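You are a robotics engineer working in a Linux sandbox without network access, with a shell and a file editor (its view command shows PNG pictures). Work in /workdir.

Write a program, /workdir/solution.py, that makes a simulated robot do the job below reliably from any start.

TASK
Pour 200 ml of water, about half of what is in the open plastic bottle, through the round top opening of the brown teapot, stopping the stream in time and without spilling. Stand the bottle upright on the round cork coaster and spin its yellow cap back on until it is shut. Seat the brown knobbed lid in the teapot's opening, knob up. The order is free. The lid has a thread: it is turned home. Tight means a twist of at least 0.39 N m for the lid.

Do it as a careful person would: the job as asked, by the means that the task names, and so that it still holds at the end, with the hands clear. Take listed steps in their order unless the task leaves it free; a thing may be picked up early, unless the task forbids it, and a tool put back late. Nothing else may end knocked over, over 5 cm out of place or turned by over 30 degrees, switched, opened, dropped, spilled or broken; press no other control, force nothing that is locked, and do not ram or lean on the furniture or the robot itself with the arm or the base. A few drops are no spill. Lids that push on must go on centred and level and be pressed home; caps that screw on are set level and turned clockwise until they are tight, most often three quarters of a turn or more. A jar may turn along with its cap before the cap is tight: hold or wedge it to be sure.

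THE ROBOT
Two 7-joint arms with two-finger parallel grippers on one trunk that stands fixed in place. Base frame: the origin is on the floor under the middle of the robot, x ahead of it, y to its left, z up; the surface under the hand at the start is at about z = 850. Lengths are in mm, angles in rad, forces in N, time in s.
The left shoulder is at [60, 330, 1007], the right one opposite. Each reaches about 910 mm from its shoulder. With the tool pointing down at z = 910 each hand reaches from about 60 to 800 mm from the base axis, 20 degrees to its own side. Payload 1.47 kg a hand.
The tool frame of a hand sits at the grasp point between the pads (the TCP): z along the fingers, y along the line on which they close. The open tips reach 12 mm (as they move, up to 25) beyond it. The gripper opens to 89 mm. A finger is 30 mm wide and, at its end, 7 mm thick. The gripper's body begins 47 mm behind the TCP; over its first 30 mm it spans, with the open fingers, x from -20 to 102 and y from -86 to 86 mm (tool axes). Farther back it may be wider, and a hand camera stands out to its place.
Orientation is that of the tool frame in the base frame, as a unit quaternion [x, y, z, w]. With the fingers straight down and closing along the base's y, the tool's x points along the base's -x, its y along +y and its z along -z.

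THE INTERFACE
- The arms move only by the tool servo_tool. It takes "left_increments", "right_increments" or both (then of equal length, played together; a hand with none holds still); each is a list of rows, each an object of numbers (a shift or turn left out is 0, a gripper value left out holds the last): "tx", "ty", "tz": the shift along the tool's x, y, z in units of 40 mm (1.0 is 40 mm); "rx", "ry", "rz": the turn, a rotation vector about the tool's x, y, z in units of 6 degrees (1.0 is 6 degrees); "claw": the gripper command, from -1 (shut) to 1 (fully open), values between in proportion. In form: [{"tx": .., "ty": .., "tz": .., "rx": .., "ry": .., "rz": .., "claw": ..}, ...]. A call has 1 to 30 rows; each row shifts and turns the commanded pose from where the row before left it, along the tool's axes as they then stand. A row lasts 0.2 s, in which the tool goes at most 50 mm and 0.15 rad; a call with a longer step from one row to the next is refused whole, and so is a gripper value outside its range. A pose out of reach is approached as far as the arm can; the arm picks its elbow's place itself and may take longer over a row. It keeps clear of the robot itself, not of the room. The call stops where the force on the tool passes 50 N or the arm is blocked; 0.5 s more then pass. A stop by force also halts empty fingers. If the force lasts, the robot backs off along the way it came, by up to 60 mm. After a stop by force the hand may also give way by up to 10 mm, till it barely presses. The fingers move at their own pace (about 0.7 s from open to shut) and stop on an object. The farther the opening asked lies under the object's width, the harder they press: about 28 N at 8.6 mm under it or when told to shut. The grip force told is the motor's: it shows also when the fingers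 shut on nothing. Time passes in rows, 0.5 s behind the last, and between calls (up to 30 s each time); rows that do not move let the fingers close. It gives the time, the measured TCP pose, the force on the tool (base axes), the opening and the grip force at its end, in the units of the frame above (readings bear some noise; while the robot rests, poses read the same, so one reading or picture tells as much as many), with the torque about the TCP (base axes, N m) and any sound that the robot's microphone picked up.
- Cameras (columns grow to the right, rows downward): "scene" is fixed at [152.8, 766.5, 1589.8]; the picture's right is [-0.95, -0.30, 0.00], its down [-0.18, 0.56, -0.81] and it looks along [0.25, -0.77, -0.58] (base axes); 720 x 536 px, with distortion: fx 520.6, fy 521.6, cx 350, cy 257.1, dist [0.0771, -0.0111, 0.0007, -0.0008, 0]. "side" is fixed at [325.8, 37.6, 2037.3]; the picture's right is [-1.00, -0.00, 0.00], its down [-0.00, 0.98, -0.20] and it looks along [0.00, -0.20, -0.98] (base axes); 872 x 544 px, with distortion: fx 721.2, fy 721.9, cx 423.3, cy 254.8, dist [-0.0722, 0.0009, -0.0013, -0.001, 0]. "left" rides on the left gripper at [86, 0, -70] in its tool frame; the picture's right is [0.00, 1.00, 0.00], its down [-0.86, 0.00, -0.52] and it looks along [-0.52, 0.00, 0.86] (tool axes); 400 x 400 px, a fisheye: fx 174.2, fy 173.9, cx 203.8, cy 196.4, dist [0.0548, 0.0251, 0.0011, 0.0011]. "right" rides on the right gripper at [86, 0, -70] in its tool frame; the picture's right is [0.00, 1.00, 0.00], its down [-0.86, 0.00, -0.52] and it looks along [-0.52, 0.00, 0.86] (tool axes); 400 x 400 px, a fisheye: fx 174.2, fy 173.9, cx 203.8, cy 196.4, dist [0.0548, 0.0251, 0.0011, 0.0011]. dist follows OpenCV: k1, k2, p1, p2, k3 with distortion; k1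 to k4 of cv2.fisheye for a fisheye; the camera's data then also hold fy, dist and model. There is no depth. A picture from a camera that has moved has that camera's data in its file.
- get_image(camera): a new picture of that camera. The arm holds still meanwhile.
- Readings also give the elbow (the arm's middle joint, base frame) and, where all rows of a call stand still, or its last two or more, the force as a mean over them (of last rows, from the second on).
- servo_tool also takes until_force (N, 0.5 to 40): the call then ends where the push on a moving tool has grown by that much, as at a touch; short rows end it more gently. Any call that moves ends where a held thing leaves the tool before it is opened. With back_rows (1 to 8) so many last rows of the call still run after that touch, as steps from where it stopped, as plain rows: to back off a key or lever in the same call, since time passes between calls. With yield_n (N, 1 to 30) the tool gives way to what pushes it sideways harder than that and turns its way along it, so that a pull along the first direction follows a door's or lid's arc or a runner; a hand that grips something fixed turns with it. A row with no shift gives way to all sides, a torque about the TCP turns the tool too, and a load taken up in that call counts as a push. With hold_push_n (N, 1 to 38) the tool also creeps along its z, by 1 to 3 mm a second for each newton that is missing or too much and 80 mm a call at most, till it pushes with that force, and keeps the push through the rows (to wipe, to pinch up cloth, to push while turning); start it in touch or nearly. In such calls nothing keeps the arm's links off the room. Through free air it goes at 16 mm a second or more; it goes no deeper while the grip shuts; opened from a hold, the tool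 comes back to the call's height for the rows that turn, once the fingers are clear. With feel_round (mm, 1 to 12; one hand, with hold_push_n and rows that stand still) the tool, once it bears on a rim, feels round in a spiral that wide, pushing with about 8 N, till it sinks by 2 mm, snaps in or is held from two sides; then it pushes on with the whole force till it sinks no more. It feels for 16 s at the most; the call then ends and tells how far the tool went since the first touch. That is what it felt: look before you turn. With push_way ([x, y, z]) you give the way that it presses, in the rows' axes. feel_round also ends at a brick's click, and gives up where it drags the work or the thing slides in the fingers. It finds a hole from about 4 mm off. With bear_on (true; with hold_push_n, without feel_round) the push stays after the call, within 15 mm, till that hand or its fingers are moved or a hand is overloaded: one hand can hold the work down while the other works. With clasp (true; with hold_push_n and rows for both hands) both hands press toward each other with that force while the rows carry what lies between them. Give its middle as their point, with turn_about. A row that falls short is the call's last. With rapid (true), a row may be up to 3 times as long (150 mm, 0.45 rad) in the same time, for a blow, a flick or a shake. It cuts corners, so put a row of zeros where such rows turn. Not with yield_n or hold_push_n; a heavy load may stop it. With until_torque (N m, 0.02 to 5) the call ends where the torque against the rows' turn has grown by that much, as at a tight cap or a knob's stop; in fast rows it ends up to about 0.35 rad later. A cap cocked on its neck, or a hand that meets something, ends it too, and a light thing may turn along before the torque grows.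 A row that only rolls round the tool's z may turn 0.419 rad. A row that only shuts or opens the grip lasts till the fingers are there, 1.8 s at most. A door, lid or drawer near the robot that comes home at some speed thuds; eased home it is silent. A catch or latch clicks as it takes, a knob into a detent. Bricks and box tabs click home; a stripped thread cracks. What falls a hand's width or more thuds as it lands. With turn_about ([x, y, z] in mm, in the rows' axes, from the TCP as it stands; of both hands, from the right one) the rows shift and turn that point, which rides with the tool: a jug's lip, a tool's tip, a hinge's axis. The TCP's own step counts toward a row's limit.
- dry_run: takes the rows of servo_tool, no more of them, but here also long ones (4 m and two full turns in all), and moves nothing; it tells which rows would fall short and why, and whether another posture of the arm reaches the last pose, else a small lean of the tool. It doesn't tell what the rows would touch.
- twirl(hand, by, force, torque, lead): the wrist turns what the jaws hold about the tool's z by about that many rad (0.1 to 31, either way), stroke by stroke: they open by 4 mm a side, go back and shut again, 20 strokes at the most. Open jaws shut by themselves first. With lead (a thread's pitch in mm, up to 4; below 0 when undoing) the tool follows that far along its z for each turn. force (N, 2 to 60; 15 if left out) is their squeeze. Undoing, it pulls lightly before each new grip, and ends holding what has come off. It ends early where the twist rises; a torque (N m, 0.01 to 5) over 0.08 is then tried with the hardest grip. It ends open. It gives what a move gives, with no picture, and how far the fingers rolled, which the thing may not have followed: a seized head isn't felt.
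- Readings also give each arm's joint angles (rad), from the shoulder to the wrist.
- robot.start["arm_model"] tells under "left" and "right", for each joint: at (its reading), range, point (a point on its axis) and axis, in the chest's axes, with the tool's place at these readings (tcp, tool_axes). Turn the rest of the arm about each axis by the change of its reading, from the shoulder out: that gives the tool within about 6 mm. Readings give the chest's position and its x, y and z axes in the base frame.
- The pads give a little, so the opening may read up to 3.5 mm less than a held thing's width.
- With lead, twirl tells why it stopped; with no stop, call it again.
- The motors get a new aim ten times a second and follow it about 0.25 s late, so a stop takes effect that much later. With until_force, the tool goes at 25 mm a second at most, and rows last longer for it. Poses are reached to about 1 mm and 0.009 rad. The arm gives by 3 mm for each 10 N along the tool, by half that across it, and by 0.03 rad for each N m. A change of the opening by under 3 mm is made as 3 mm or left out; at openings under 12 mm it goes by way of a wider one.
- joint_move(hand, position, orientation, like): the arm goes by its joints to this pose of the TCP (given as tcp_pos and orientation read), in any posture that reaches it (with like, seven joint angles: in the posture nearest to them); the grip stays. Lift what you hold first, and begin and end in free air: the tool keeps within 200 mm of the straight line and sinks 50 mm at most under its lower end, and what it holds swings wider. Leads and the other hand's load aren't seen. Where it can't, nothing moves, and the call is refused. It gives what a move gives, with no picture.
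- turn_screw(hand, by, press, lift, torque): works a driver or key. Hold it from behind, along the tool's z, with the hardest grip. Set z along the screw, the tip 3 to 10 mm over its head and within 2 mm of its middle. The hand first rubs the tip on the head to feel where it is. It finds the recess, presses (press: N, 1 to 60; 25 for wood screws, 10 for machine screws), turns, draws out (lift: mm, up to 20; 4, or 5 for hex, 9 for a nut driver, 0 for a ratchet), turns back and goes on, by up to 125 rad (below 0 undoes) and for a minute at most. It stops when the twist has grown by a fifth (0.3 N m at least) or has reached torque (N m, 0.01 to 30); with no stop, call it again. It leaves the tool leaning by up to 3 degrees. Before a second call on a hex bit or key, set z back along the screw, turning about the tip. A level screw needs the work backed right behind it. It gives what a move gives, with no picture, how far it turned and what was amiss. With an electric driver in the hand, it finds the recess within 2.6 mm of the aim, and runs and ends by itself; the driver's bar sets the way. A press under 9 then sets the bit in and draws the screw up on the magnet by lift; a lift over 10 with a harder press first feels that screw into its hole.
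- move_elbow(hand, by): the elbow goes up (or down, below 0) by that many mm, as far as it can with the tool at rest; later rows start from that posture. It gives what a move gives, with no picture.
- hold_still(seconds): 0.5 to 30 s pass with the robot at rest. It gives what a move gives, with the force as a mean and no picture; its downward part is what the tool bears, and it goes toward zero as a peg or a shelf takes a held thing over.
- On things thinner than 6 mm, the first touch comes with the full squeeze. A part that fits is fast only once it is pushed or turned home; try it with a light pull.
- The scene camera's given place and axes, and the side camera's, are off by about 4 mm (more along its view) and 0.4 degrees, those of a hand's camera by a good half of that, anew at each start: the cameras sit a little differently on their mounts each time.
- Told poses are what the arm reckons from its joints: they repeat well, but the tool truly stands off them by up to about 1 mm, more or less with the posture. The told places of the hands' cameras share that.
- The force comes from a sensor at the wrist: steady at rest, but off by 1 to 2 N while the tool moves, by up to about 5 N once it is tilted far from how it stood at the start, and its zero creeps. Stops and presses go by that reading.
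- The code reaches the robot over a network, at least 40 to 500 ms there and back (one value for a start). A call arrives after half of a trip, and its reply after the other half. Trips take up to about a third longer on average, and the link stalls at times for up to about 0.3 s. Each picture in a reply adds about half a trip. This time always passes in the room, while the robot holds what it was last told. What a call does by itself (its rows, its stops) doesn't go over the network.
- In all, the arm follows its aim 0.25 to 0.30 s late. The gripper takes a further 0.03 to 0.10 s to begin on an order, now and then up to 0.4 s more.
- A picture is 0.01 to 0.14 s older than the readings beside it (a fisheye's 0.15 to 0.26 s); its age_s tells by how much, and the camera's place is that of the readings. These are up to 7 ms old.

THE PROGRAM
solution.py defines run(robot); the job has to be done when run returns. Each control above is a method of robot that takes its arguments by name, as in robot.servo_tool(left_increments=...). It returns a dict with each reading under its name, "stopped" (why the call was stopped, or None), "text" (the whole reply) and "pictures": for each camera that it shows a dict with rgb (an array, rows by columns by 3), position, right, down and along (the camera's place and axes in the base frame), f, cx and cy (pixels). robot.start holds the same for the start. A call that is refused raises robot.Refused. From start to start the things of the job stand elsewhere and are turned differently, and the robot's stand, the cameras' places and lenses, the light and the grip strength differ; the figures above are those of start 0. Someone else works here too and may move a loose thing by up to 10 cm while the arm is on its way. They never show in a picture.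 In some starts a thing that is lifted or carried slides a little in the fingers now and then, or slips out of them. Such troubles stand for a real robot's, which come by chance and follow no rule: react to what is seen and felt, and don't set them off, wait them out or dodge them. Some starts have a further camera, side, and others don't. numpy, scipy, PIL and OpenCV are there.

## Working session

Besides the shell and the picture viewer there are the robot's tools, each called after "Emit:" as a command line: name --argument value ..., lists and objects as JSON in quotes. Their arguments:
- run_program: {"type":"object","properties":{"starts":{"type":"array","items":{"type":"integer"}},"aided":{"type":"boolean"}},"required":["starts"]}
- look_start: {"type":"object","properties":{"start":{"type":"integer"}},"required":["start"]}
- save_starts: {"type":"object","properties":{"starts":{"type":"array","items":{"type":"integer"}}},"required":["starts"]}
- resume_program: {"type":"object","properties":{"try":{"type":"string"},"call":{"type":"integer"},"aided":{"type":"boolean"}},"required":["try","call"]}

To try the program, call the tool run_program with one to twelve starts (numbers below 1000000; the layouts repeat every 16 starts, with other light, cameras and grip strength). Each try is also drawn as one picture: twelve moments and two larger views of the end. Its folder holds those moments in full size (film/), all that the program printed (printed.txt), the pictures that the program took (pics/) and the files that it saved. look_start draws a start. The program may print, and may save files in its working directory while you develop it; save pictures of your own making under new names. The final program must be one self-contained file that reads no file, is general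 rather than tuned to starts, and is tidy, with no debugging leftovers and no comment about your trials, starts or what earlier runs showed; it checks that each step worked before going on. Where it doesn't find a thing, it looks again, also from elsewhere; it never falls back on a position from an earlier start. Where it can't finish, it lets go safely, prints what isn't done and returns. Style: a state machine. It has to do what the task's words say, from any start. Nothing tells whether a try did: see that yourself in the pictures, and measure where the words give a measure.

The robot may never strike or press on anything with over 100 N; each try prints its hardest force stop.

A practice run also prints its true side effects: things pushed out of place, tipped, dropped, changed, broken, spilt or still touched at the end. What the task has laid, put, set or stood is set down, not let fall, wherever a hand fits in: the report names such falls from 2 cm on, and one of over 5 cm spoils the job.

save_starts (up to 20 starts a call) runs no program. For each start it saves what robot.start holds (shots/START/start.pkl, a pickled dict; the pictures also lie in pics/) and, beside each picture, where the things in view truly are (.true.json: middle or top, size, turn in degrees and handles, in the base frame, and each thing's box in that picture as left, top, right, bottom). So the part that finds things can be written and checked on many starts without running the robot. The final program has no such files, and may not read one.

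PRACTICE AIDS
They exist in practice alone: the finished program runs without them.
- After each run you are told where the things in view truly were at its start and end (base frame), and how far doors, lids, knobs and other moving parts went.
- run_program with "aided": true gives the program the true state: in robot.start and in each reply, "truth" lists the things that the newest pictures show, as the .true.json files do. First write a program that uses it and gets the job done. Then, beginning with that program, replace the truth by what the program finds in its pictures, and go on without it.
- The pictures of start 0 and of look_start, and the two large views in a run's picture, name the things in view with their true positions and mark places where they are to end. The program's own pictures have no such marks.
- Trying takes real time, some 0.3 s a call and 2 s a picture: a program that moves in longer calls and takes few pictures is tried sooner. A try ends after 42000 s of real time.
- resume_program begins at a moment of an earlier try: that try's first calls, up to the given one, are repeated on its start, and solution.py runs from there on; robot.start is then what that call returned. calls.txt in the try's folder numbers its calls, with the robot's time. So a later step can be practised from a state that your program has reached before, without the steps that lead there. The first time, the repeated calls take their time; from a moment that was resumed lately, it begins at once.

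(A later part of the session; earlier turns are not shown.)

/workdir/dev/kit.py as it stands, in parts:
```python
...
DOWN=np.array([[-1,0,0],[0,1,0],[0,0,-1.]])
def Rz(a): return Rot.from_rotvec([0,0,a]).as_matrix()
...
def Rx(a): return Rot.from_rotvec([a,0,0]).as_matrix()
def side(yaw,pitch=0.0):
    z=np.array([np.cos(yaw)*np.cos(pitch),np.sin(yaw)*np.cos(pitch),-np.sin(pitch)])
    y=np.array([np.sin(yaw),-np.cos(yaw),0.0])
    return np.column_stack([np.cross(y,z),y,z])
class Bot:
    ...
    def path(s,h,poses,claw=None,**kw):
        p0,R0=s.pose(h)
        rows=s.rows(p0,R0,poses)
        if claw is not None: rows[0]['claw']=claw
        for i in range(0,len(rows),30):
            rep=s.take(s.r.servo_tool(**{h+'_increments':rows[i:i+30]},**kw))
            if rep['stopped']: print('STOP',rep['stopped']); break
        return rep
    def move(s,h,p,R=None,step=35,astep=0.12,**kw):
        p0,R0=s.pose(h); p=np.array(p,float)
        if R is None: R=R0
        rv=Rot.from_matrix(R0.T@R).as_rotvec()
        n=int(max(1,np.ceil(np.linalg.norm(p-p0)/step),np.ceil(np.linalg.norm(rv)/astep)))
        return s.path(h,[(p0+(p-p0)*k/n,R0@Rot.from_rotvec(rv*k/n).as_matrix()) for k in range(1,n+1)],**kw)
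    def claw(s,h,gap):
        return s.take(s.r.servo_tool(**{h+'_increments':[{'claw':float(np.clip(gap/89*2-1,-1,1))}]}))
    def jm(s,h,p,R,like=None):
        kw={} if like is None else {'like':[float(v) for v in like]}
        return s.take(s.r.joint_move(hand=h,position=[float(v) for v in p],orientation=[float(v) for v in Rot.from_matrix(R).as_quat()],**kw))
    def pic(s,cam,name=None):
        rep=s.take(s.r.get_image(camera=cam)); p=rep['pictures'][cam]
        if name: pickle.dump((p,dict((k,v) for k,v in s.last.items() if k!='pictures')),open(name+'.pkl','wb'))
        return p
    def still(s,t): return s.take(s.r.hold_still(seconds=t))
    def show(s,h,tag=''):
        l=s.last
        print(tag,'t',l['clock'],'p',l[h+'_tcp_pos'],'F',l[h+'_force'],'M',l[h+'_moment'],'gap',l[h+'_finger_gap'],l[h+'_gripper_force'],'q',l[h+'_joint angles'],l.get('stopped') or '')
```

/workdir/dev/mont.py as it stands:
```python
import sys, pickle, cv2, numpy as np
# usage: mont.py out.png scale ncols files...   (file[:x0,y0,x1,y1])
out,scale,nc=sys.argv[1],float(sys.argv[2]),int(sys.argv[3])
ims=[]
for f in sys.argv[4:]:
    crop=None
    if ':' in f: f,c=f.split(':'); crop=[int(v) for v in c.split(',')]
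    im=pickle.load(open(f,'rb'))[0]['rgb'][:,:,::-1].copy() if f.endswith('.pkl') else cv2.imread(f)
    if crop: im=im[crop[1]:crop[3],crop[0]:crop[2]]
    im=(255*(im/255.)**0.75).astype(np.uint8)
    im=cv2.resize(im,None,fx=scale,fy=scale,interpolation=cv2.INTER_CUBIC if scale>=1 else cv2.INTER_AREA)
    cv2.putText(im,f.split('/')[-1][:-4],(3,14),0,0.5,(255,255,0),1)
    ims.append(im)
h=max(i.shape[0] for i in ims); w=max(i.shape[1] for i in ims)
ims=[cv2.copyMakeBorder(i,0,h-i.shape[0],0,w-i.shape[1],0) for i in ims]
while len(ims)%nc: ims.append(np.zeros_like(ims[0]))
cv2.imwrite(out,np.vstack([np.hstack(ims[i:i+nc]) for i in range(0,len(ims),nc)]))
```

Emit:
run_program --starts '[3]' --aided true

```text
start 3: the program ran to its end; ended at 73 s after 32 calls; force stops 1, the hardest at 50 N; side effects: none; picture: runs/003_start3/film.png
truly, at the start (base frame, mm): water bottle middle [360.0, 66.0, 956.0], turned 87.0 degrees; teapot middle [536.0, -224.0, 909.0], turned -84.0 degrees; coaster middle [320.0, 372.0, 853.0], turned 7.0 degrees; teapot lid middle [281.0, -252.0, 870.0], turned 148.0 degrees; lid middle [330.0, -100.0, 856.0], turned -90.0 degrees; rubber stamp middle [530.0, 50.0, 889.0], turned -80.0 degrees; ink pad middle [580.0, 200.0, 858.0], turned -90.0 degrees
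truly, at the end (base frame, mm): water bottle middle [360.0, 66.0, 956.0], turned 87.0 degrees; teapot middle [536.0, -224.0, 909.0], turned -93.0 degrees; coaster middle [320.0, 372.0, 853.0], turned 7.0 degrees; teapot lid middle [536.0, -227.0, 979.0], turned -148.0 degrees; voucher card middle [668.0, -100.0, 850.0], turned -87.0 degrees; lid middle [330.0, -100.0, 856.0], turned -90.0 degrees; rubber stamp middle [530.0, 50.0, 889.0], turned -80.0 degrees; binder clip middle [650.0, 20.0, 858.0], turned -60.0 degrees; back blue clip middle [500.0, -551.0, 905.0], turned to 160.0 degrees (shut 0.0, open 160.0); stapled receipt bundle middle [391.0, -480.0, 865.0], turned -95.0 degrees; ink pad middle [580.0, 200.0, 858.0], turned -90.0 degrees; calculator middle [800.0, -40.0, 860.0], turned -82.0 degrees; clear plastic box middle [388.0, -547.0, 891.0], turned -92.0 degrees; square steel stand middle [905.0, -250.0, 916.0], turned -87.0 degrees; pen middle [720.0, 90.0, 855.0], turned -20.0 degrees
truly, parts that move: front blue clip turns from 0 (shut) to 160 (open) degrees: 160 at the start, 160 to 160 on the way, 160 at the end; back blue clip turns from 0 (shut) to 160 (open) degrees: 160 at the start, 160 to 160 on the way, 160 at the end
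1, 1.0, 4.1] M [-0.1, 0.07, -0.02] gap 19.6 27.1 q [0.534, 0.038, -0.328, 1.885, 0.016, 1.218, -3.061] 
cw t 29.4 p [537.4, -228.0, 1007.3] F [0.0, 0.3, 5.0] M [0.04, 0.0, 0.07] gap 19.6 26.7 q [0.531, 0.035, -0.325, 1.887, 0.009, 1.215, -2.428] 
cw t 30.7 p [537.8, -227.2, 1007.4] F [-0.3, -0.9, 2.2] M [0.05, 0.0, -0.01] gap 19.6 26.8 q [0.531, 0.038, -0.323, 1.881, 0.01, 1.218, -2.07] stopped in row 4 (right hand): the force on the tool passed its limit at 50 N (the readings are from after the stop); the commanded pose is now the measured one
    {'name': 'teapot lid', 'centre': [537.0, -226.0, 979.0], 'size': [86.0, 86.0, 40.0], 'yaw': -179.0, 'tilt': 0, 'foot_top_z': [959.0, 999.0], 'handles': [[537.0, -226.0, 995.0]]}
    {'name': 'teapot', 'centre': [539.0, -224.0, 909.0], 'size': [253.0, 140.0, 119.0], 'yaw': -89.0, 'tilt': 0, 'foot_top_z': [850.0, 969.0], 'handles': [[541.0, -345.0, 918.0]]}
clock: 70.2
left_tcp_pos: [368.0, 134.0, 1203.0]
left_orientation: [-0.001, 1.0, 0.001, 0.0]
left_force: [-0.1, 0.1, -0.3]
left_mean force: [-0.14, -0.04, -0.3]
left_moment: [-0.02, -0.01, 0.01]
left_finger_gap: 88.8
left_gripper_force: 0.0
left_joint angles: [1.127, -0.312, -0.419, 1.637, -0.129, 1.791, -2.442]
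left_elbow: [60.0, 379.0, 1301.0]
right_tcp_pos: [536.5, -227.4, 1007.5]
right_orientation: [0.989, -0.148, 0.005, 0.0]
right_force: [-0.2, 0.0, -0.2]
right_mean force: [0.05, 0.05, -0.09]
right_moment: [0.0, -0.02, -0.01]
right_finger_gap: 29.2
right_gripper_force: 0.1
right_joint angles: [0.295, 0.028, -0.082, 1.894, -0.002, 1.21, 0.51]
right_elbow: [119.1, -317.0, 1298.0]
chest position: [-0.0, 0.1, 1007.1]
chest axes: [[1.0, 0.0, 0.0], [0.0, 1.0, 0.0], [0.0, 0.0, 1.0]]
stops so far: 1, the hardest at 50 N
fingers rolled: 12.008
strokes: 5
    {'name': 'teapot lid', 'centre': [536.0, -227.0, 979.0], 'size': [86.0, 86.0, 40.0], 'yaw': -148.0, 'tilt': 0, 'foot_top_z': [959.0, 999.0], 'handles': [[536.0, -227.0, 995.0]]}
    {'name': 'teapot', 'centre': [536.0, -224.0, 909.0], 'size': [253.0, 140.0, 119.0], 'yaw': -93.0, 'tilt': 0, 'foot_top_z': [850.0, 969.0], 'handles': [[530.0, -345.0, 918.0]]}
    {'name': 'teapot lid', 'centre': [536.0, -227.0, 979.0], 'size': [86.0, 86.0, 40.0], 'yaw': -148.0, 'tilt': 0, 'foot_top_z': [959.0, 999.0], 'handles': [[536.0, -227.0, 995.0]]}
    {'name': 'teapot', 'centre': [536.0, -224.0, 909.0], 'size': [253.0, 140.0, 119.0], 'yaw': -93.0, 'tilt': 0, 'foot_top_z': [850.0, 969.0], 'handles': [[530.0, -345.0, 918.0]]}
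```

```bash
cd /workdir && cut -c1-260 runs/003_start3/printed.txt | head -32; python3 dev/mont.py v/m.png 1 3 runs/003_start3/lid_{at,grip,up,over,down,end}.pkl
```

```text
above t 3.4 p [280.6, -251.3, 1099.4] F [-0.2, 0.0, -0.1] M [0.01, -0.02, 0.0] gap 88.8 0.1 q [0.635, -0.836, -0.164, 2.318, -0.124, 1.651, -1.054] 
at t 7.6 p [281.4, -252.2, 900.0] F [0.3, 0.1, 0.0] M [-0.02, 0.05, 0.0] gap 44.9 0.1 q [0.583, -0.843, -0.253, 2.894, -0.206, 1.084, -1.059] 
[0.15, -0.18, 0.06]
grip t 11.6 p [281.4, -252.0, 900.2] F [0.3, -0.3, 0.1] M [0.03, 0.03, 0.0] gap 20.0 27.1 q [0.585, -0.843, -0.253, 2.894, -0.206, 1.084, -1.059] 
up t 13.3 p [281.2, -251.9, 1060.2] F [0.2, 0.0, -0.3] M [0.01, -0.01, -0.01] gap 20.0 26.9 q [0.613, -0.867, -0.168, 2.447, -0.129, 1.557, -1.065] 
[-0.02, 0.03, -0.74]
over t 20.8 p [537.7, -228.2, 1025.1] F [-0.3, 0.0, -0.8] M [-0.02, -0.04, -0.01] gap 20.0 27.2 q [0.602, 0.033, -0.398, 1.84, 0.012, 1.269, -1.37] 
    {'name': 'teapot lid', 'centre': [538.0, -228.0, 995.0], 'size': [86.0, 86.0, 40.0], 'yaw': 148.0, 'tilt': 1, 'foot_top_z': [974.0, 1015.0], 'handles': [[538.0, -228.0, 1010.0]]}
    {'name': 'teapot', 'centre': [536.0, -224.0, 909.0], 'size': [253.0, 140.0, 119.0], 'yaw': -84.0, 'tilt': 0, 'foot_top_z': [850.0, 969.0], 'handles': [[548.0, -344.0, 918.0]]}
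STOP stopped in row 8 (right hand): the force on the tool changed by as much as was asked; the commanded pose now lies on the row's line, as far along as the tool got
down t 23.1 p [536.8, -228.2, 1009.2] F [-0.3, -0.5, -0.2] M [0.03, -0.03, -0.01] gap 20.0 26.6 q [0.599, 0.035, -0.394, 1.881, 0.012, 1.222, -1.372] stopped in row 8 (right hand): the force on the tool changed by as much as was asked; the commanded pose now l
about the tool's z of: [4.363, -1.571]
chest position: [-0.0, 0.1, 1007.1]
chest axes: [[1.0, 0.0, 0.0], [0.0, 1.0, 0.0], [0.0, 0.0, 1.0]]
stopped in row 8 (right hand): the force on the tool changed by as much as was asked; the commanded pose now lies on the row's line, as far along as the tool got
    {'name': 'teapot lid', 'centre': [537.0, -229.0, 979.0], 'size': [86.0, 86.0, 40.0], 'yaw': 148.0, 'tilt': 0, 'foot_top_z': [959.0, 1000.0], 'handles': [[537.0, -228.0, 995.0]]}
    {'name': 'teapot', 'centre': [536.0, -224.0, 909.0], 'size': [253.0, 140.0, 119.0], 'yaw': -84.0, 'tilt': 0, 'foot_top_z': [850.0, 969.0], 'handles': [[548.0, -344.0, 918.0]]}
ccw t 24.7 p [536.5, -226.8, 1008.3] F [0.3, 0.8, 2.6] M [0.06, -0.02, 0.03] gap 19.6 27.0 q [0.574, 0.035, -0.368, 1.885, 0.016, 1.22, -2.004] 
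ccw t 26.1 p [537.4, -228.3, 1007.4] F [0.5, -1.2, 3.7] M [0.17, -0.06, -0.02] gap 19.6 27.1 q [0.55, 0.035, -0.346, 1.888, 0.017, 1.213, -2.632] 
ccw t 27.2 p [537.2, -227.0, 1007.3] F [-0.6, 0.8, 4.5] M [0.07, 0.04, 0.03] gap 19.6 27.2 q [0.534, 0.038, -0.328, 1.883, 0.016, 1.218, -3.061] 
ccw t 28.0 p [537.3, -227.1, 1007.3] F [0.1, 1.0, 4.1] M [-0.1, 0.07, -0.02] gap 19.6 27.1 q [0.534, 0.038, -0.328, 1.885, 0.016, 1.218, -3.061] 
cw t 29.4 p [537.4, -228.0, 1007.3] F [0.0, 0.3, 5.0] M [0.04, 0.0, 0.07] gap 19.6 26.7 q [0.531, 0.035, -0.325, 1.887, 0.009, 1.215, -2.428] 
cw t 30.7 p [537.8, -227.2, 1007.4] F [-0.3, -0.9, 2.2] M [0.05, 0.0, -0.01] gap 19.6 26.8 q [0.531, 0.038, -0.323, 1.881, 0.01, 1.218, -2.07] stopped in row 4 (right hand): the force on the tool passed its limit at 50 N (the readings are from after the stop);
    {'name': 'teapot lid', 'centre': [537.0, -226.0, 979.0], 'size': [86.0, 86.0, 40.0], 'yaw': -179.0, 'tilt': 0, 'foot_top_z': [959.0, 999.0], 'handles': [[537.0, -226.0, 995.0]]}
    {'name': 'teapot', 'centre': [539.0, -224.0, 909.0], 'size': [253.0, 140.0, 119.0], 'yaw': -89.0, 'tilt': 0, 'foot_top_z': [850.0, 969.0], 'handles': [[541.0, -345.0, 918.0]]}
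clock: 70.2
left_tcp_pos: [368.0, 134.0, 1203.0]
left_orientation: [-0.001, 1.0, 0.001, 0.0]
left_force: [-0.1, 0.1, -0.3]
left_mean force: [-0.14, -0.04, -0.3]
left_moment: [-0.02, -0.01, 0.01]
left_finger_gap: 88.8
```

View /workdir/v/m.png

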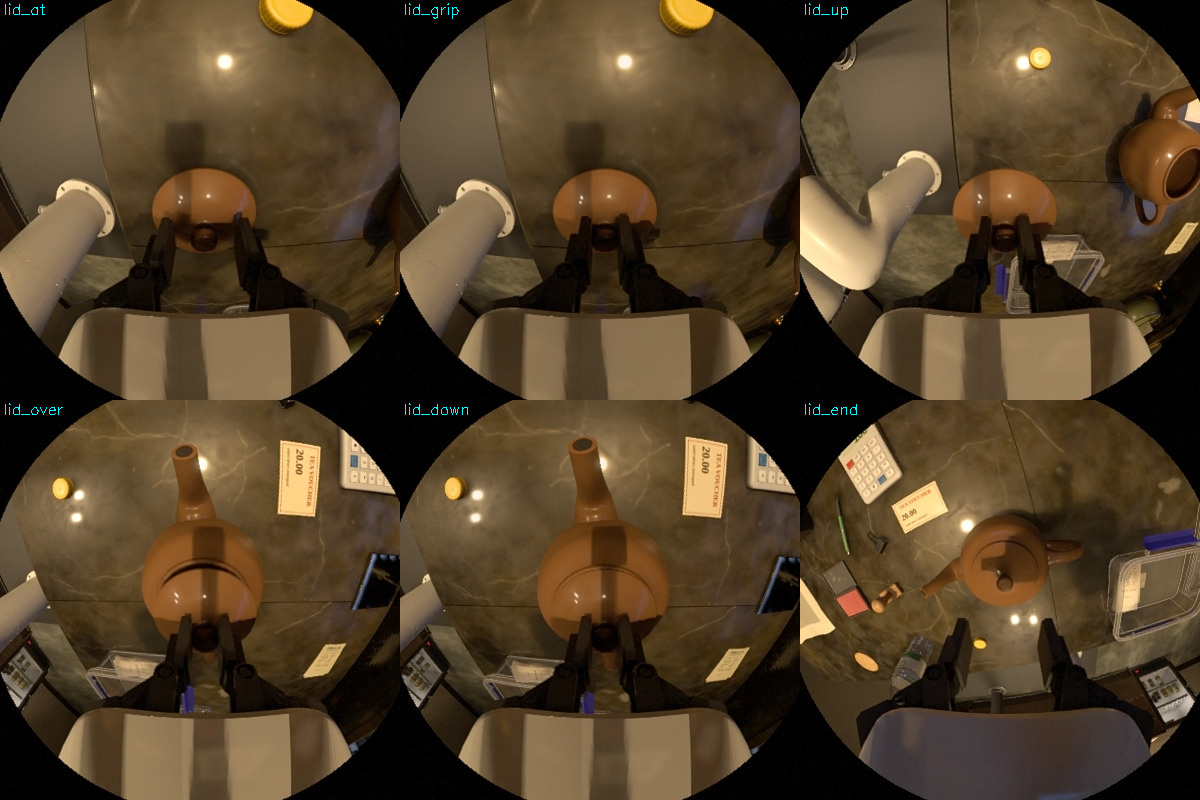

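```bash
cd /workdir && cat > dev/kin.py <<'EOF'
class Arm:
    def __init__(self, start, hand):
        m = start['arm_model'][hand]
        origin = np.array(start['chest position'], float)
        axes = np.array(start['chest axes'], float).T
        self.at = np.array(m['at'])
        self.lo, self.hi = np.array(m['range']).T
        self.point = np.array(m['point']) @ axes.T + origin
        self.axis = np.array(m['axis']) @ axes.T
        self.axis /= np.linalg.norm(self.axis, axis=1, keepdims=True)
        self.tcp = axes @ np.array(m['tcp']) + origin
        self.tool = Rot.from_matrix(axes @ np.array(m['tool_axes']).T).as_matrix()
        self.K = np.array([[[0, -a[2], a[1]], [a[2], 0, -a[0]], [-a[1], a[0], 0]] for a in self.axis])
        self.K2 = self.K @ self.K

    def fk(self, q):
        d = np.atleast_2d(q) - self.at
        n = len(d)
        R = np.broadcast_to(np.eye(3), (n, 3, 3))
        t = np.zeros((n, 3))
        P, A = np.empty((n, 7, 3)), np.empty((n, 7, 3))
        s, c = np.sin(d), 1 - np.cos(d)
        for j in range(7):
            P[:, j] = R @ self.point[j] + t
            A[:, j] = R @ self.axis[j]
            R = R @ (np.eye(3) + s[:, j, None, None] * self.K[j] + c[:, j, None, None] * self.K2[j])
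            t = P[:, j] - R @ self.point[j]
        return R @ self.tcp + t, R @ self.tool, P, A

    def ik(self, q, p, R, iters=12, W=200.0):
        q = np.atleast_2d(q).copy()
        for _ in range(iters):
            tp, tR, P, A = self.fk(q)
            E = R @ tR.transpose(0, 2, 1)
            e = np.concatenate([(p - tp) / W, Rot.from_matrix(E).as_rotvec()], axis=1)
            J = np.concatenate([np.cross(A, tp[:, None] - P) / W, A], axis=2)
            dq = (J @ np.linalg.solve(J.transpose(0, 2, 1) @ J + 1e-3 * np.eye(6), e[..., None]))[..., 0]
            dq *= np.minimum(1, 0.5 / (np.abs(dq).max(axis=1, keepdims=True) + 1e-9))
            q = np.clip(q + dq, self.lo, self.hi)
        return q, np.linalg.norm(e, axis=1)
EOF
cat > dev/t1.py <<'EOF'
exec(open('dev/kit.py').read()); exec(open('dev/kin.py').read())
st=pickle.load(open('shots/3/start.pkl','rb'))
a=Arm(st,'right')
def track(q,p,R,n=20):
    p0,R0,_,_=a.fk(q); p0=p0[0];R0=R0[0]; rv=Rot.from_matrix(R0.T@R).as_rotvec()
    for k in range(1,n+1):
        q,e=a.ik(q,p0+(np.array(p)-p0)*k/n,R0@Rot.from_rotvec(rv*k/n).as_matrix(),3)
    return q[0],e
R=Rz(np.radians(-90))@DOWN
print(a.fk([0.613,-0.867,-0.168,2.447,-0.129,1.557,-1.065])[:2])
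print(track(a.at,[281,-252,1100],R), [0.635, -0.836, -0.164, 2.318, -0.124, 1.651, -1.054])
print(track(np.array([0.635, -0.836, -0.164, 2.318, -0.124, 1.651, -1.054]),[281,-252,900],R), [0.583, -0.843, -0.253, 2.894, -0.206, 1.084, -1.059])
print(track(np.array([0.613,-0.867,-0.168,2.447,-0.129,1.557,-1.065]),[537.7,-228,1025],R), [0.602, 0.033, -0.398, 1.84, 0.012, 1.269, -1.37])
print(track(a.at,[526,-224,1040],DOWN), [1.023, -0.003, -0.801, 1.834, -0.002, 1.311, -2.916])
for h in ['left','right']:
    a=Arm(st,h); print(h,a.fk(np.zeros(7)))
EOF
python3 dev/t1.py
```

```text
(array([[ 281.333, -252.211, 1060.479]]), array([[[ 0.   ,  1.   , -0.001],
        [ 1.   , -0.   , -0.002],
        [-0.002, -0.001, -1.   ]]]))
(array([ 0.634, -0.836, -0.166,  2.316, -0.123,  1.653, -1.059]), array([0.])) [0.635, -0.836, -0.164, 2.318, -0.124, 1.651, -1.054]
(array([ 0.593, -0.844, -0.256,  2.894, -0.215,  1.085, -1.048]), array([0.])) [0.583, -0.843, -0.253, 2.894, -0.206, 1.084, -1.059]
(array([ 0.638,  0.037, -0.435,  1.835,  0.016,  1.273, -1.373]), array([0.])) [0.602, 0.033, -0.398, 1.84, 0.012, 1.269, -1.37]
(array([ 1.057, -0.007, -0.83 ,  1.837, -0.006,  1.31 , -2.914]), array([0.])) [1.023, -0.003, -0.801, 1.834, -0.002, 1.311, -2.916]
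left (array([[ -41.052,  330.016, 1889.339]]), array([[[-1., -0., -0.],
        [ 0., -1., -0.],
        [-0., -0.,  1.]]]), array([[[  60.066,  330.088, 1007.1  ],
        [  60.066,  330.088, 1007.1  ],
        [  60.036,  330.085, 1300.108],
        [ 112.569,  330.092, 1300.06 ],
        [  34.979,  330.018, 1642.523],
        [  34.979,  330.018, 1642.523],
        [ -41.081,  330.039, 1739.539]]]), array([[[ 0.,  0., -1.],
        [ 0.,  1.,  0.],
        [ 0.,  0., -1.],
        [ 0.,  1., -0.],
        [ 0.,  0., -1.],
        [ 0.,  1.,  0.],
        [ 0.,  0., -1.]]]))
right (array([[ -41.105, -329.978, 1889.443]]), array([[[-1., -0., -0.],
        [ 0., -1., -0.],
        [-0., -0.,  1.]]]), array([[[  59.934, -329.912, 1007.1  ],
        [  59.934, -329.912, 1007.1  ],
        [  59.912, -329.934, 1300.153],
        [ 112.402, -329.929, 1300.129],
        [  34.957, -329.841, 1642.624],
        [  34.957, -329.841, 1642.624],
        [ -41.087, -329.918, 1739.643]]]), array([[[ 0.,  0.,  1.],
        [ 0.,  1.,  0.],
        [-0.,  0.,  1.],
        [ 0.,  1.,  0.],
        [ 0.,  0.,  1.],
        [ 0.,  1., -0.],
        [-0., -0.,  1.]]]))
```

```bash
cd /workdir && cat > dev/plan0.py <<'EOF'
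TABLE=850.; BOTTLE_H=213.; GRIP_H=115.; PITCH=np.radians(5); DEPTH=5.; RIM=969.; LIP=11.
UP=np.array([0,0,1.])
TOOLS=np.array([[0,0,-246,44],[0,0,-200,42],[0,0,-150,40],[0,22,-110,32],[0,-22,-110,32],[0,28,-70,24],[0,-28,-70,24],[80,0,-82,26],[50,0,-100,20],
   [0,60,-45,20],[0,-60,-45,20],[0,45,0,17],[0,-45,0,17]],float)
def balls(tp,tR,P,A):
    up=P[:,2]-P[:,1]
    fore=A[:,4]*np.sign(np.einsum('ni,ni->n',A[:,4],P[:,4]-P[:,3]))[:,None]
    c=[P[:,1]+55*A[:,1],P[:,1]-55*A[:,1],P[:,1]+up*.35,P[:,1]+up*.7,P[:,3]+45*A[:,3],P[:,3]-45*A[:,3],
       P[:,4]-255*fore,P[:,4]-170*fore,P[:,4]-85*fore,P[:,4]+38*A[:,5],P[:,4]-38*A[:,5]]
    r=[60,60,58,54,54,54,50,48,50,44,44]
    t=tp[:,None]+TOOLS[:,:3]@tR.transpose(0,2,1)
    return np.concatenate([np.stack(c,1),t],1),np.concatenate([r,TOOLS[:,3]])
def gaps(c,r,obs):
    return (np.linalg.norm(c[:,:,None]-obs[...,:3],axis=-1)-r[:,None]-obs[...,3]).min(axis=(1,2))
def pot_balls(c,yaw):
    u=np.array([np.cos(yaw),np.sin(yaw)])
    o=[[*c,905,72]]+[[*(c+30*np.array([np.cos(a),np.sin(a)])),950,22] for a in np.arange(6)*np.pi/3]
    o+=[[*(c+u*d),z,r] for d,z,r in [(90,915,38),(-85,910,24),(-105,935,18),(-120,955,16)]]
    return np.array(o)
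def sides(yaw):
    return np.array([side(y,PITCH) for y in np.atleast_1d(yaw)])
def heading(yaw): return np.stack([np.cos(yaw),np.sin(yaw),0*yaw],-1)
def margin(a,q,obs,floor=935.,other=None):
    tp,tR,P,A=a.fk(q); c,r=balls(tp,tR,P,A)
    base=np.array([[*a.point[0][:2],z,66] for z in (780,850,920,990)]+[[-100,0,z,45] for z in range(800,1600,60)])
    m={}
    m['floor']=(c[:,4:,2]-r[4:]).min(1)-floor+15
    m['obs']=gaps(c[:,4:],r[4:],obs)
    m['base']=gaps(c[:,6:],r[6:],base)
    m['self']=(np.linalg.norm(c[:,9:,None]-c[:,None,:4],axis=-1)-r[9:,None]-r[:4]).min(axis=(1,2))+10
    m['self2']=(np.linalg.norm(c[:,14:,None]-c[:,None,4:8],axis=-1)-r[14:,None]-r[4:8]).min(axis=(1,2))+10
    m['lim']=np.minimum(q-a.lo,a.hi-q).min(1)*150-10
    J=np.concatenate([np.cross(A,tp[:,None]-P)/200,A],axis=2)
    m['sing']=np.sqrt(np.maximum(np.linalg.eigvalsh(J.transpose(0,2,1)@J)[:,0],0))*300-30
    if other is not None: m['other']=gaps(c,r,other)-15
    return np.min(list(m.values()),0),m
def track(a,q,ps,Rs,obs,floor=935.):
    worst=np.full(len(q),1e9)
    for p,R in zip(ps,Rs):
        q,e=a.ik(q,p,R,3)
        m,_=margin(a,q,obs,floor); m=np.where(e>0.01,-100,m)
        worst=np.minimum(worst,m)
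    return q,worst
def pour_pose(pot,yaw,sgn,th,back=12.,hg=GRIP_H):
    h=heading(yaw); d0=sgn[:,None]*np.cross(h,UP)
    Rr=Rot.from_rotvec(h*(sgn*th)[:,None]).as_matrix()
    b=Rr@UP; d=np.einsum('nij,nj->ni',Rr,d0)
    clear=np.interp(np.degrees(th),[0,30,50,65,75,90,110],[228,150,85,48,36,24,20])
    lip=np.array([*pot,RIM+clear])-back*d0
    return lip-LIP*d-(BOTTLE_H-hg)*b-DEPTH*h, Rr@sides(yaw)
def plan(a,bottle,pot,potyaw,coaster,verbose=False):
    rng=np.random.default_rng(0)
    obs=pot_balls(pot,potyaw)
    yaw=np.repeat(np.radians(np.arange(-180,180,15)),40)
    q=rng.uniform(-1,1,(len(yaw),7))*[2.5,.8,2.5,.8,2.8,1,1.5]+[0,0,0,2,0,1.2,0]
    p=np.array([*bottle,TABLE+GRIP_H])-DEPTH*heading(yaw)
    q,e=a.ik(q,p,sides(yaw),40); m,_=margin(a,q,obs)
    ok=(e<1e-3)&(m>0); q,yaw,m,p=q[ok],yaw[ok],m[ok],p[ok]
    if not len(q): return None
    R=sides(yaw); h=heading(yaw)
    qq,w=track(a,q,[p-h*d+UP*z for d,z in [(30,0),(60,0),(65,40),(65,90),(65,140),(65,200)]],[R]*6,obs)
    m=np.minimum(m,w); ok=np.argsort(-m)[:80]; ok=ok[m[ok]>0]; q,yaw,m,p,qq=q[ok],yaw[ok],m[ok],p[ok],qq[ok]
    if not len(q): return None
    R=sides(yaw)
    q1,w=track(a,q,[p+UP*z for z in (40,80,130)],[R]*3,obs); m=np.minimum(m,w); p1=p+UP*130
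    I,dy,sg=[v.ravel() for v in np.meshgrid(np.arange(len(q)),np.radians(np.arange(-150,151,20)),[-1.,1.],indexing='ij')]
    y2=yaw[I]+dy; p2,_=pour_pose(pot,y2,sg,0.)
    ks=np.linspace(0,1,11)[1:]
    q2,w=track(a,q1[I],[p1[I]+(p2-p1[I])*k for k in ks],[sides(yaw[I]+dy*k) for k in ks],obs)
    m2=np.minimum(m[I],w); ok=m2>0; I,y2,sg,q2,m2,p2=I[ok],y2[ok],sg[ok],q2[ok],m2[ok],p2[ok]
    if not len(I): return None
    ps,Rs=zip(*[pour_pose(pot,y2,sg,t) for t in np.radians(np.arange(12,100,12))])
    _,w=track(a,q2,ps,Rs,obs,895.); m2=np.minimum(m2,w); ok=np.argsort(-m2)[:100]; ok=ok[m2[ok]>0]
    I,y2,sg,q2,m2,p2=I[ok],y2[ok],sg[ok],q2[ok],m2[ok],p2[ok]
    if not len(I): return None
    K,dy=[v.ravel() for v in np.meshgrid(np.arange(len(I)),np.radians(np.arange(-150,151,20)),indexing='ij')]
    y3=y2[K]+dy; p3=np.array([*coaster,TABLE+GRIP_H+130])-DEPTH*heading(y3)
    q3,w=track(a,q2[K],[p2[K]+(p3-p2[K])*k for k in ks]+[p3-UP*z for z in (40,80,124)]+[p3-UP*124-heading(y3)*d for d in (30,60)],[sides(y2[K]+dy*k) for k in ks]+[sides(y3)]*5,obs)
    m3=np.minimum(m2[K],w); k=np.argmax(m3); j=K[k]; i=I[j]
    return dict(m=m3[k],mpour=m2.max(),yaw=yaw[i],q=q[i],qhigh=qq[i],y2=y2[j],sg=sg[j],q2=q2[j],y3=y3[k],q3=q3[k],n=(m3>0).sum())
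EOF
cat > dev/t2.py <<'EOF'
exec(open('dev/kit.py').read()); exec(open('dev/kin.py').read()); exec(open('dev/plan0.py').read())
import json,glob
def truth(s):
    th={}
    for f in glob.glob(f'shots/{s}/pics/*.true.json'):
        for t in json.load(open(f))['things']: th[t['name']]=t
    return th
for s in range(16):
    st=pickle.load(open(f'shots/{s}/start.pkl','rb')); T=truth(s)
    yaw=np.radians(T['teapot']['yaw']); pot=np.array(T['teapot']['centre'][:2])+3.5*np.array([np.cos(yaw),np.sin(yaw)])
    for h in ['right','left']:
        t=time.time(); r=plan(Arm(st,h),T['water bottle']['centre'][:2],pot,yaw,T['coaster']['centre'][:2])
        print(s,h,'%.1fs'%(time.time()-t), None if r is None else ('m %.0f pour %.0f n %d yaws'%(r['m'],r['mpour'],r['n']),np.degrees([r['yaw'],r['y2'],r['y3']]).round(),r['sg'],r['q'].round(1)))
EOF
python3 dev/t2.py
```

```text
0 right 2.0s None
0 left 1.8s None
1 right 1.9s None
1 left 2.0s None
2 right 1.9s None
2 left 1.9s None
3 right 2.1s None
3 left 1.9s None
4 right 1.7s None
4 left 1.8s None
5 right 2.0s None
5 left 1.7s None
6 right 1.9s None
6 left 1.8s None
7 right 1.8s None
7 left 1.9s None
8 right 2.0s None
8 left 1.8s None
9 right 2.2s None
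9 left 2.1s None
10 right 1.9s None
10 left 1.9s None
11 right 2.1s None
11 left 2.0s None
12 right 2.0s None
12 left 1.9s None
13 right 2.2s None
13 left 1.9s None
14 right 1.9s None
14 left 2.0s None
15 right 2.1s None
15 left 1.9s None
```

```bash
cd /workdir && cat > dev/t3.py <<'EOF'
exec(open('dev/kit.py').read()); exec(open('dev/kin.py').read()); exec(open('dev/plan0.py').read())
obs=pot_balls(np.array([0.,0.]),np.pi/2)
for th in [0,12,24,36,48,60,72,84,96]:
    p,R=pour_pose(np.array([0.,0]),np.array([0.]),np.array([1.]),np.radians(th))
    c=p[:,None]+TOOLS[:,:3]@R.transpose(0,2,1)
    print(th,p,(c[0,:,2]-TOOLS[:,3]).min().round(), gaps(c,TOOLS[:,3],pot_balls(np.array([0.,0.]),0)),gaps(c,TOOLS[:,3],obs))
print(side(0.,PITCH))
st=pickle.load(open(f'shots/3/start.pkl','rb')); a=Arm(st,'right')
rng=np.random.default_rng(0)
yaw=np.repeat(np.radians(np.arange(-180,180,15)),40)
q=rng.uniform(-1,1,(len(yaw),7))*[2.5,.8,2.5,.8,2.8,1,1.5]+[0,0,0,2,0,1.2,0]
p=np.array([360,66,TABLE+GRIP_H])-DEPTH*heading(yaw)
q,e=a.ik(q,p,sides(yaw),40); m,mm=margin(a,q,pot_balls(np.array([536.,-224]),-1.5))
print((e<1e-3).sum(),{k:((v>0)&(e<1e-3)).sum() for k,v in mm.items()},{k:v[e<1e-3].max().round() for k,v in mm.items()})
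EOF
python3 dev/t3.py
```

```text
0 [[  -5.   23. 1099.]] 1072.0 [105.686] [106.307]
12 [[  -5.      43.135 1072.229]] 1044.0 [68.954] [68.954]
24 [[  -5.      61.909 1049.547]] 1009.0 [39.043] [39.043]
36 [[  -5.      78.502 1026.682]] 975.0 [14.09] [14.09]
48 [[  -5.      92.189 1003.1  ]] 941.0 [-2.292] [-2.292]
60 [[ -5.   102.37 989.86]] 920.0 [-0.046] [-17.376]
72 [[ -5.    108.603 988.778]] 913.0 [11.518] [-23.269]
84 [[ -5.    110.613 998.496]] 919.0 [25.232] [-12.821]
96 [[  -5.     108.313 1012.984]] 933.0 [25.054] [3.208]
[[ 0.087  0.     0.996]
 [ 0.    -1.     0.   ]
 [ 0.996  0.    -0.087]]
449 {'floor': np.int64(202), 'obs': np.int64(386), 'base': np.int64(381), 'self': np.int64(449), 'self2': np.int64(438), 'lim': np.int64(308), 'sing': np.int64(446)} {'floor': np.float64(18.0), 'obs': np.float64(215.0), 'base': np.float64(302.0), 'self': np.float64(330.0), 'self2': np.float64(254.0), 'lim': np.float64(137.0), 'sing': np.float64(152.0)}
```

```bash
cd /workdir && sed -i 's/\[0,30,50,65,75,90,110\],\[228,150,85,48,36,24,20\]/[0,30,50,62,72,85,110],[228,170,110,70,48,30,22]/' dev/plan0.py && sed -i "s/-floor+15/-floor+35/" dev/plan0.py && python3 dev/t2.py
```

```text
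0 right 2.9s ('m 7 pour 7 n 303 yaws', array([ 15., -15.,  15.]), np.float64(-1.0), array([ 1.8, -0.3, -0.2,  2.9, -1.7,  1.4,  2.6]))
0 left 2.1s ('m 7 pour 7 n 174 yaws', array([-120.,  -30., -120.]), np.float64(1.0), array([-1.1,  1.3,  1.5,  2.6,  0.3,  0.6, -1.9]))
1 right 2.8s ('m 7 pour 7 n 185 yaws', array([-60., -10.,   0.]), np.float64(-1.0), array([ 0.4,  1.2,  1.2,  1.4, -1.9,  2.6,  2.4]))
1 left 2.8s ('m 7 pour 7 n 346 yaws', array([-105., -135., -225.]), np.float64(-1.0), array([-0.9,  0.9,  1.3,  2.1,  0.8,  0.9, -2.2]))
2 right 2.8s ('m 7 pour 7 n 173 yaws', array([150., 140.,  90.]), np.float64(1.0), array([ 1.4,  0.8, -1. ,  1.9,  1.6,  2.2, -2.5]))
2 left 2.9s ('m 7 pour 7 n 577 yaws', array([-105.,  -95., -105.]), np.float64(-1.0), array([-1.2, -0.4,  1. ,  2.8,  1.3,  2. , -2.7]))
3 right 3.0s ('m 7 pour 7 n 228 yaws', array([105.,  75.,  85.]), np.float64(1.0), array([ 1.2,  0.2, -0.8,  2.4,  1.7,  1.6, -2.5]))
3 left 2.9s ('m 7 pour 7 n 504 yaws', array([-105.,  -75., -165.]), np.float64(-1.0), array([-1.4,  0.8,  1.5,  2.6,  0.9,  1. , -2.3]))
4 right 2.9s ('m 7 pour 7 n 170 yaws', array([105.,  75.,  85.]), np.float64(1.0), array([-2.1,  0.8,  2. ,  3. ,  0.9,  1.1, -2.3]))
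4 left 3.1s ('m 7 pour 7 n 427 yaws', array([-165.,  -75., -165.]), np.float64(-1.0), array([-0.1,  0.9,  1. ,  1.8,  0.6,  1.5, -2.1]))
5 right 3.1s ('m 7 pour 7 n 363 yaws', array([-165., -315., -265.]), np.float64(1.0), array([ 1.2,  0.8, -0.6,  1.4,  1. ,  2.5, -2.7]))
5 left 2.7s ('m 7 pour 7 n 307 yaws', array([-150.,  -60., -130.]), np.float64(-1.0), array([ 0.6,  0.1, -0.2,  2.4,  0.9,  1.9, -2.7]))
6 right 2.5s ('m 7 pour 7 n 157 yaws', array([ 30., -20., -10.]), np.float64(-1.0), array([-0.4,  0.2,  1.9,  2.7, -2.1,  1.4,  2.6]))
6 left 2.2s ('m 7 pour 7 n 168 yaws', array([ 90., -20.,  50.]), np.float64(1.0), array([ 1.9,  0.8, -0.8,  1.8, -0.3,  2.1,  2.4]))
7 right 3.0s ('m 7 pour 7 n 248 yaws', array([150.,  80.,  90.]), np.float64(1.0), array([ 1. ,  0.8, -0.8,  1.5,  1.5,  2.3, -2.4]))
7 left 3.1s ('m 7 pour 7 n 332 yaws', array([-165.,  -75., -165.]), np.float64(-1.0), array([ 2.6, -1.1, -2. ,  1.7,  0.2,  1.9, -2.1]))
8 right 3.1s ('m 7 pour 7 n 376 yaws', array([-120.,  -30.,    0.]), np.float64(-1.0), array([-1.3, -0.9,  2.1,  1.7,  0. ,  2.3,  2.4]))
8 left 2.2s ('m 7 pour 7 n 95 yaws', array([-150.,  -60.,  -70.]), np.float64(-1.0), array([ 0.8,  0.5, -0.2,  1.9,  1.3,  1.8, -2.5]))
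9 right 3.3s ('m 7 pour 7 n 261 yaws', array([-60., -50.,  40.]), np.float64(-1.0), array([-1.2, -0.9,  2.3,  1.5, -0.5,  1.8,  2.1]))
9 left 3.1s ('m 7 pour 7 n 398 yaws', array([-120.,  -90., -180.]), np.float64(-1.0), array([ 2. , -1. , -1.7,  2.4,  0.6,  1. , -2.1]))
10 right 3.0s ('m 7 pour 7 n 359 yaws', array([ 60., -10., -40.]), np.float64(-1.0), array([-0. ,  0.9,  1.5,  2.5, -2.8,  1.3,  2.2]))
10 left 2.7s ('m 7 pour 7 n 462 yaws', array([ 90., -20.,  10.]), np.float64(1.0), array([-1. , -0.3,  2.2,  2.3, -0.3,  2. ,  2.7]))
11 right 3.2s ('m 7 pour 7 n 285 yaws', array([150., 100.,  90.]), np.float64(1.0), array([ 1.2,  0.7, -0.9,  1.8,  1.5,  2.2, -2.5]))
11 left 3.1s ('m 7 pour 7 n 438 yaws', array([-150.,  -80., -230.]), np.float64(-1.0), array([-0.9,  0.8,  1.2,  2.2,  0.4,  1.6, -2.2]))
12 right 3.1s ('m 7 pour 7 n 253 yaws', array([ 15., -15.,  15.]), np.float64(-1.0), array([ 1.9,  0. , -1. ,  2.5, -2.4,  1. ,  2.8]))
12 left 3.0s ('m 7 pour 7 n 471 yaws', array([ 30., -20.,  50.]), np.float64(1.0), array([-1.1, -0.8,  2. ,  2. , -1. ,  1. ,  2.2]))
13 right 3.3s ('m 7 pour 7 n 301 yaws', array([105.,  35.,  85.]), np.float64(1.0), array([-1.8, -0.5,  1.7,  2.4,  1.5,  2.1, -2.6]))
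13 left 3.0s ('m 7 pour 7 n 445 yaws', array([-30., -20.,  30.]), np.float64(1.0), array([-1. ,  0.1,  2.1,  2.6, -2.4,  1.1,  2.7]))
14 right 3.0s ('m 7 pour 7 n 241 yaws', array([ 90., 100.,  90.]), np.float64(1.0), array([ 1.2, -0.2, -0.5,  2.7,  2.1,  1.1, -2.7]))
14 left 3.1s ('m 7 pour 7 n 403 yaws', array([-105.,  -95., -145.]), np.float64(-1.0), array([-1.2, -0.4,  1.2,  2.7,  1.4,  1.9, -2.7]))
15 right 3.2s ('m 7 pour 7 n 278 yaws', array([150.,  40., 110.]), np.float64(1.0), array([ 1. ,  0.9, -0.9,  1.6,  1.4,  2.5, -2.6]))
15 left 3.0s ('m 7 pour 7 n 376 yaws', array([-15., -25.,  85.]), np.float64(1.0), array([ 1.7, -0.2, -0.5,  2.8, -2.1,  1.2,  2.6]))
```

```bash
cd /workdir && cat > dev/e3.py <<'EOF'
def run(robot):
    b=Bot(robot); T=b.truth; h='right'
    def sh(t): b.show(h,t)
    def wt(tag,t=2):
        r=b.still(t); print('   W',tag,r['clock'],r[h+'_mean force'],r[h+'_moment'],r[h+'_finger_gap'], [k for k in r if 'sound' in k or 'hear' in k]); return r[h+'_mean force'][2]
    def tr(n='water bottle'):
        b.pic('scene'); print('   ',T[n])
    bot=np.array(T['water bottle']['centre'][:2]); yaw=np.radians(T['teapot']['yaw'])
    pot=np.array(T['teapot']['centre'][:2])+3.5*np.array([np.cos(yaw),np.sin(yaw)]); co=np.array(T['coaster']['centre'][:2])
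    a=Arm(robot.start,h); P=plan(a,bot,pot,yaw,co); print(P)
    b.move('left',[400,420,1250],Rz(np.radians(-90))@DOWN); b.show('left','park')
    wt('start')
    hd=heading(P['yaw']); R=side(P['yaw'],PITCH); p=np.array([*bot,TABLE+GRIP_H])-DEPTH*hd
    r=b.jm(h,p-65*hd+200*UP,R,P['qhigh']); sh('high'); print(r['text'][-300:]); b.pic(h,'b_high'); wt('high')
    b.move(h,p-120*hd+60*UP); b.pic(h,'b_far'); sh('far')
    b.move(h,p-65*hd); sh('pre'); b.pic(h,'b_pre'); wt('pre')
    b.move(h,p,step=15); sh('at'); b.pic(h,'b_at'); wt('tare'); wt('tare')
    b.claw(h,0); sh('grip'); b.pic(h,'b_grip'); tr(); wt('grip')
    b.move(h,p+15*UP,step=5); wt('lift'); wt('lift'); b.pic(h,'b_lift'); tr()
    b.move(h,p+130*UP,step=20); wt('lift2')
    y2=np.array([P['y2']]); sg=np.array([P['sg']])
    def pp(d):
        p,R=pour_pose(pot,y2,sg,np.radians(d)); return p[0],R[0]
    b.move(h,*pp(0),step=25,astep=.06); sh('over'); wt('over'); wt('over'); tr()
    Rl=Rx(np.radians(-45))@Rz(np.radians(-90))@DOWN
    b.move('left',[pot[0]+60,pot[1]+230,1060],Rl); b.show('left','watch')
    b.path(h,[pp(d) for d in range(4,57,4)]); wt('56'); b.pic('left','pl56'); b.pic(h,'pr56')
    for d in range(58,92,2):
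        r=b.path(h,[pp(d)]); 
        if d%4==2 and d>64: b.pic('left','pl%d'%d); b.pic(h,'pr%d'%d)
        wt(str(d),1); w=wt(str(d),1)
        if d==58: w0=w
        if w-w0>1.9: break
    sh('end'); tr(); print(b.rep['text'])
    b.path(h,[pp(x) for x in np.linspace(d-4,0,18)]); wt('back'); wt('back'); tr(); b.pic(h,'b_back')
    b.move('left',[400,560,1250],Rz(np.radians(-90))@DOWN)
    hd=heading(P['y3']); R=side(P['y3'],PITCH); p=np.array([*co,TABLE+GRIP_H+6])-DEPTH*hd
    b.move(h,p+124*UP,R,step=25,astep=.06); b.move(h,p+12*UP,step=20); wt('before'); b.pic(h,'b_co'); tr()
    b.move(h,p-8*UP,step=2,until_force=4); sh('down'); wt('down')
    b.claw(h,89); wt('tare'); wt('tare'); tr(); b.move(h,p-65*hd)
EOF
cat dev/kit.py dev/kin.py dev/plan0.py dev/e3.py > solution.py
```

```text
(no output)
```

Emit:
run_program --starts '[3]' --aided true

```text
start 3: the program ran to its end; ended at 181 s after 121 calls; force stops 2, the hardest at 111 N; side effects: water bottle tipped; spilled 55 ml or g; something was spilt; picture: runs/004_start3/film.png
truly, at the start (base frame, mm): water bottle middle [360.0, 66.0, 956.0], turned 87.0 degrees; teapot middle [536.0, -224.0, 909.0], turned -84.0 degrees; coaster middle [320.0, 372.0, 853.0], turned 7.0 degrees; teapot lid middle [281.0, -252.0, 870.0], turned 148.0 degrees; lid middle [330.0, -100.0, 856.0], turned -90.0 degrees; rubber stamp middle [530.0, 50.0, 889.0], turned -80.0 degrees; ink pad middle [580.0, 200.0, 858.0], turned -90.0 degrees
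truly, at the end (base frame, mm): water bottle middle [397.0, -26.0, 879.0], turned 15.0 degrees; teapot middle [538.0, -224.0, 909.0], turned -84.0 degrees; coaster middle [320.0, 372.0, 853.0], turned 7.0 degrees; teapot lid middle [281.0, -252.0, 870.0], turned 148.0 degrees; ink pad middle [580.0, 200.0, 858.0], turned -90.0 degrees; rubber stamp middle [530.0, 50.0, 889.0], turned -80.0 degrees; lid middle [330.0, -100.0, 856.0], turned -90.0 degrees; place mat middle [629.0, 599.0, 852.0], its own corners [[469.0, 823.0, 852.0], [487.0, 381.0, 853.0], [783.0, 381.0, 852.0], [766.0, 823.0, 854.0]], 100% lying open; binder clip middle [650.0, 20.0, 858.0], turned -60.0 degrees
truly, parts that move: printer feed button slides from 0 (shut) to 3 (open) mm: -0 at the start, -0 to -0 on the way, -0 at the end; back blue clip turns from 0 (shut) to 160 (open) degrees: 160 at the start, 160 to 160 on the way, 160 at the end; front blue clip turns from 0 (shut) to 160 (open) degrees: 160 at the start, 160 to 160 on the way, 160 at the end
0.04, -5.21] [0.1, -0.18, -0.06] 54.9 []
   W 74 93.6 [-0.34, 0.03, -5.18] [0.09, -0.17, -0.05] 54.9 []
   W 74 95.1 [-0.36, 0.03, -5.17] [0.12, -0.18, -0.08] 54.9 []
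   W 76 97.5 [-0.53, -0.23, -5.26] [0.15, -0.19, -0.08] 54.9 []
   W 76 99.0 [-0.5, -0.23, -5.26] [0.1, -0.18, -0.07] 54.9 []
   W 78 101.6 [-0.5, -0.05, -5.13] [0.13, -0.17, -0.1] 54.9 []
   W 78 103.1 [-0.53, -0.05, -5.08] [0.14, -0.18, -0.07] 54.9 []
   W 80 105.7 [-0.53, -0.25, -5.17] [0.17, -0.18, -0.08] 54.9 []
   W 80 107.2 [-0.56, -0.28, -5.08] [0.13, -0.17, -0.1] 54.9 []
   W 82 109.8 [-0.44, -0.16, -4.8] [0.12, -0.16, -0.06] 54.9 []
   W 82 111.3 [-0.44, -0.18, -4.69] [0.17, -0.17, -0.06] 54.9 []
   W 84 113.7 [-0.44, -0.32, -4.54] [0.13, -0.14, -0.07] 54.9 []
   W 84 115.2 [-0.42, -0.33, -4.4] [0.14, -0.14, -0.07] 54.9 []
   W 86 117.8 [-0.64, -0.01, -4.18] [0.12, -0.13, -0.09] 54.9 []
   W 86 119.3 [-0.67, -0.01, -4.04] [0.14, -0.13, -0.13] 54.9 []
   W 88 121.7 [-0.37, -0.26, -3.75] [0.13, -0.11, -0.08] 54.9 []
   W 88 123.2 [-0.35, -0.24, -3.59] [0.15, -0.11, -0.05] 54.9 []
   W 90 125.7 [-0.45, -0.34, -3.17] [0.14, -0.09, -0.05] 54.9 []
   W 90 127.3 [-0.44, -0.31, -3.04] [0.15, -0.09, -0.1] 54.9 []
end t 127.3 p [428.6, -203.8, 1008.3] F [-0.6, -0.4, -3.1] M [0.15, -0.09, -0.1] gap 54.9 22.8 q [0.993, -0.209, -1.326, 2.567, 1.326, 1.499, -0.927] 
    {'name': 'water bottle', 'centre': [421.0, -195.0, 1008.0], 'size': [64.0, 64.0, 213.0], 'yaw': 75.0, 'tilt': 90, 'foot_top_z': [968.0, 1049.0]}
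taken
   W back 134.9 [-0.47, -0.17, -2.78] [0.12, -0.05, -0.11] 53.2 []
   W back 137.4 [-0.48, -0.17, -2.75] [0.1, -0.05, -0.08] 53.2 []
    {'name': 'water bottle', 'centre': [515.0, -220.0, 1088.0], 'size': [64.0, 64.0, 213.0], 'yaw': 58.0, 'tilt': 1, 'foot_top_z': [981.0, 1195.0]}
   W before 147.4 [3.03, -10.0, 0.82] [-0.11, -0.2, -0.21] 54.0 []
    {'name': 'water bottle', 'centre': [366.0, 245.0, 1089.0], 'size': [64.0, 64.0, 213.0], 'yaw': 67.0, 'tilt': 11, 'foot_top_z': [977.0, 1201.0]}
down t 169.0 p [365.2, 241.8, 1096.9] F [3.5, -10.2, 1.1] M [-0.11, -0.21, -0.22] gap 54.3 26.3 q [1.403, 0.089, -0.429, 2.051, 2.323, 0.644, -2.447] 
   W down 171.5 [3.0, -10.56, 1.06] [-0.14, -0.18, -0.22] 54.3 []
   W tare 175.1 [-6.54, -24.97, 3.07] [1.09, 0.28, 0.95] 56.0 ['heard']
   W tare 178.7 [-0.57, -0.31, -1.1] [0.13, -0.01, -0.08] 53.2 []
    {'name': 'water bottle', 'centre': [397.0, -26.0, 879.0], 'size': [64.0, 64.0, 213.0], 'yaw': 15.0, 'tilt': 90, 'foot_top_z': [840.0, 919.0]}
```

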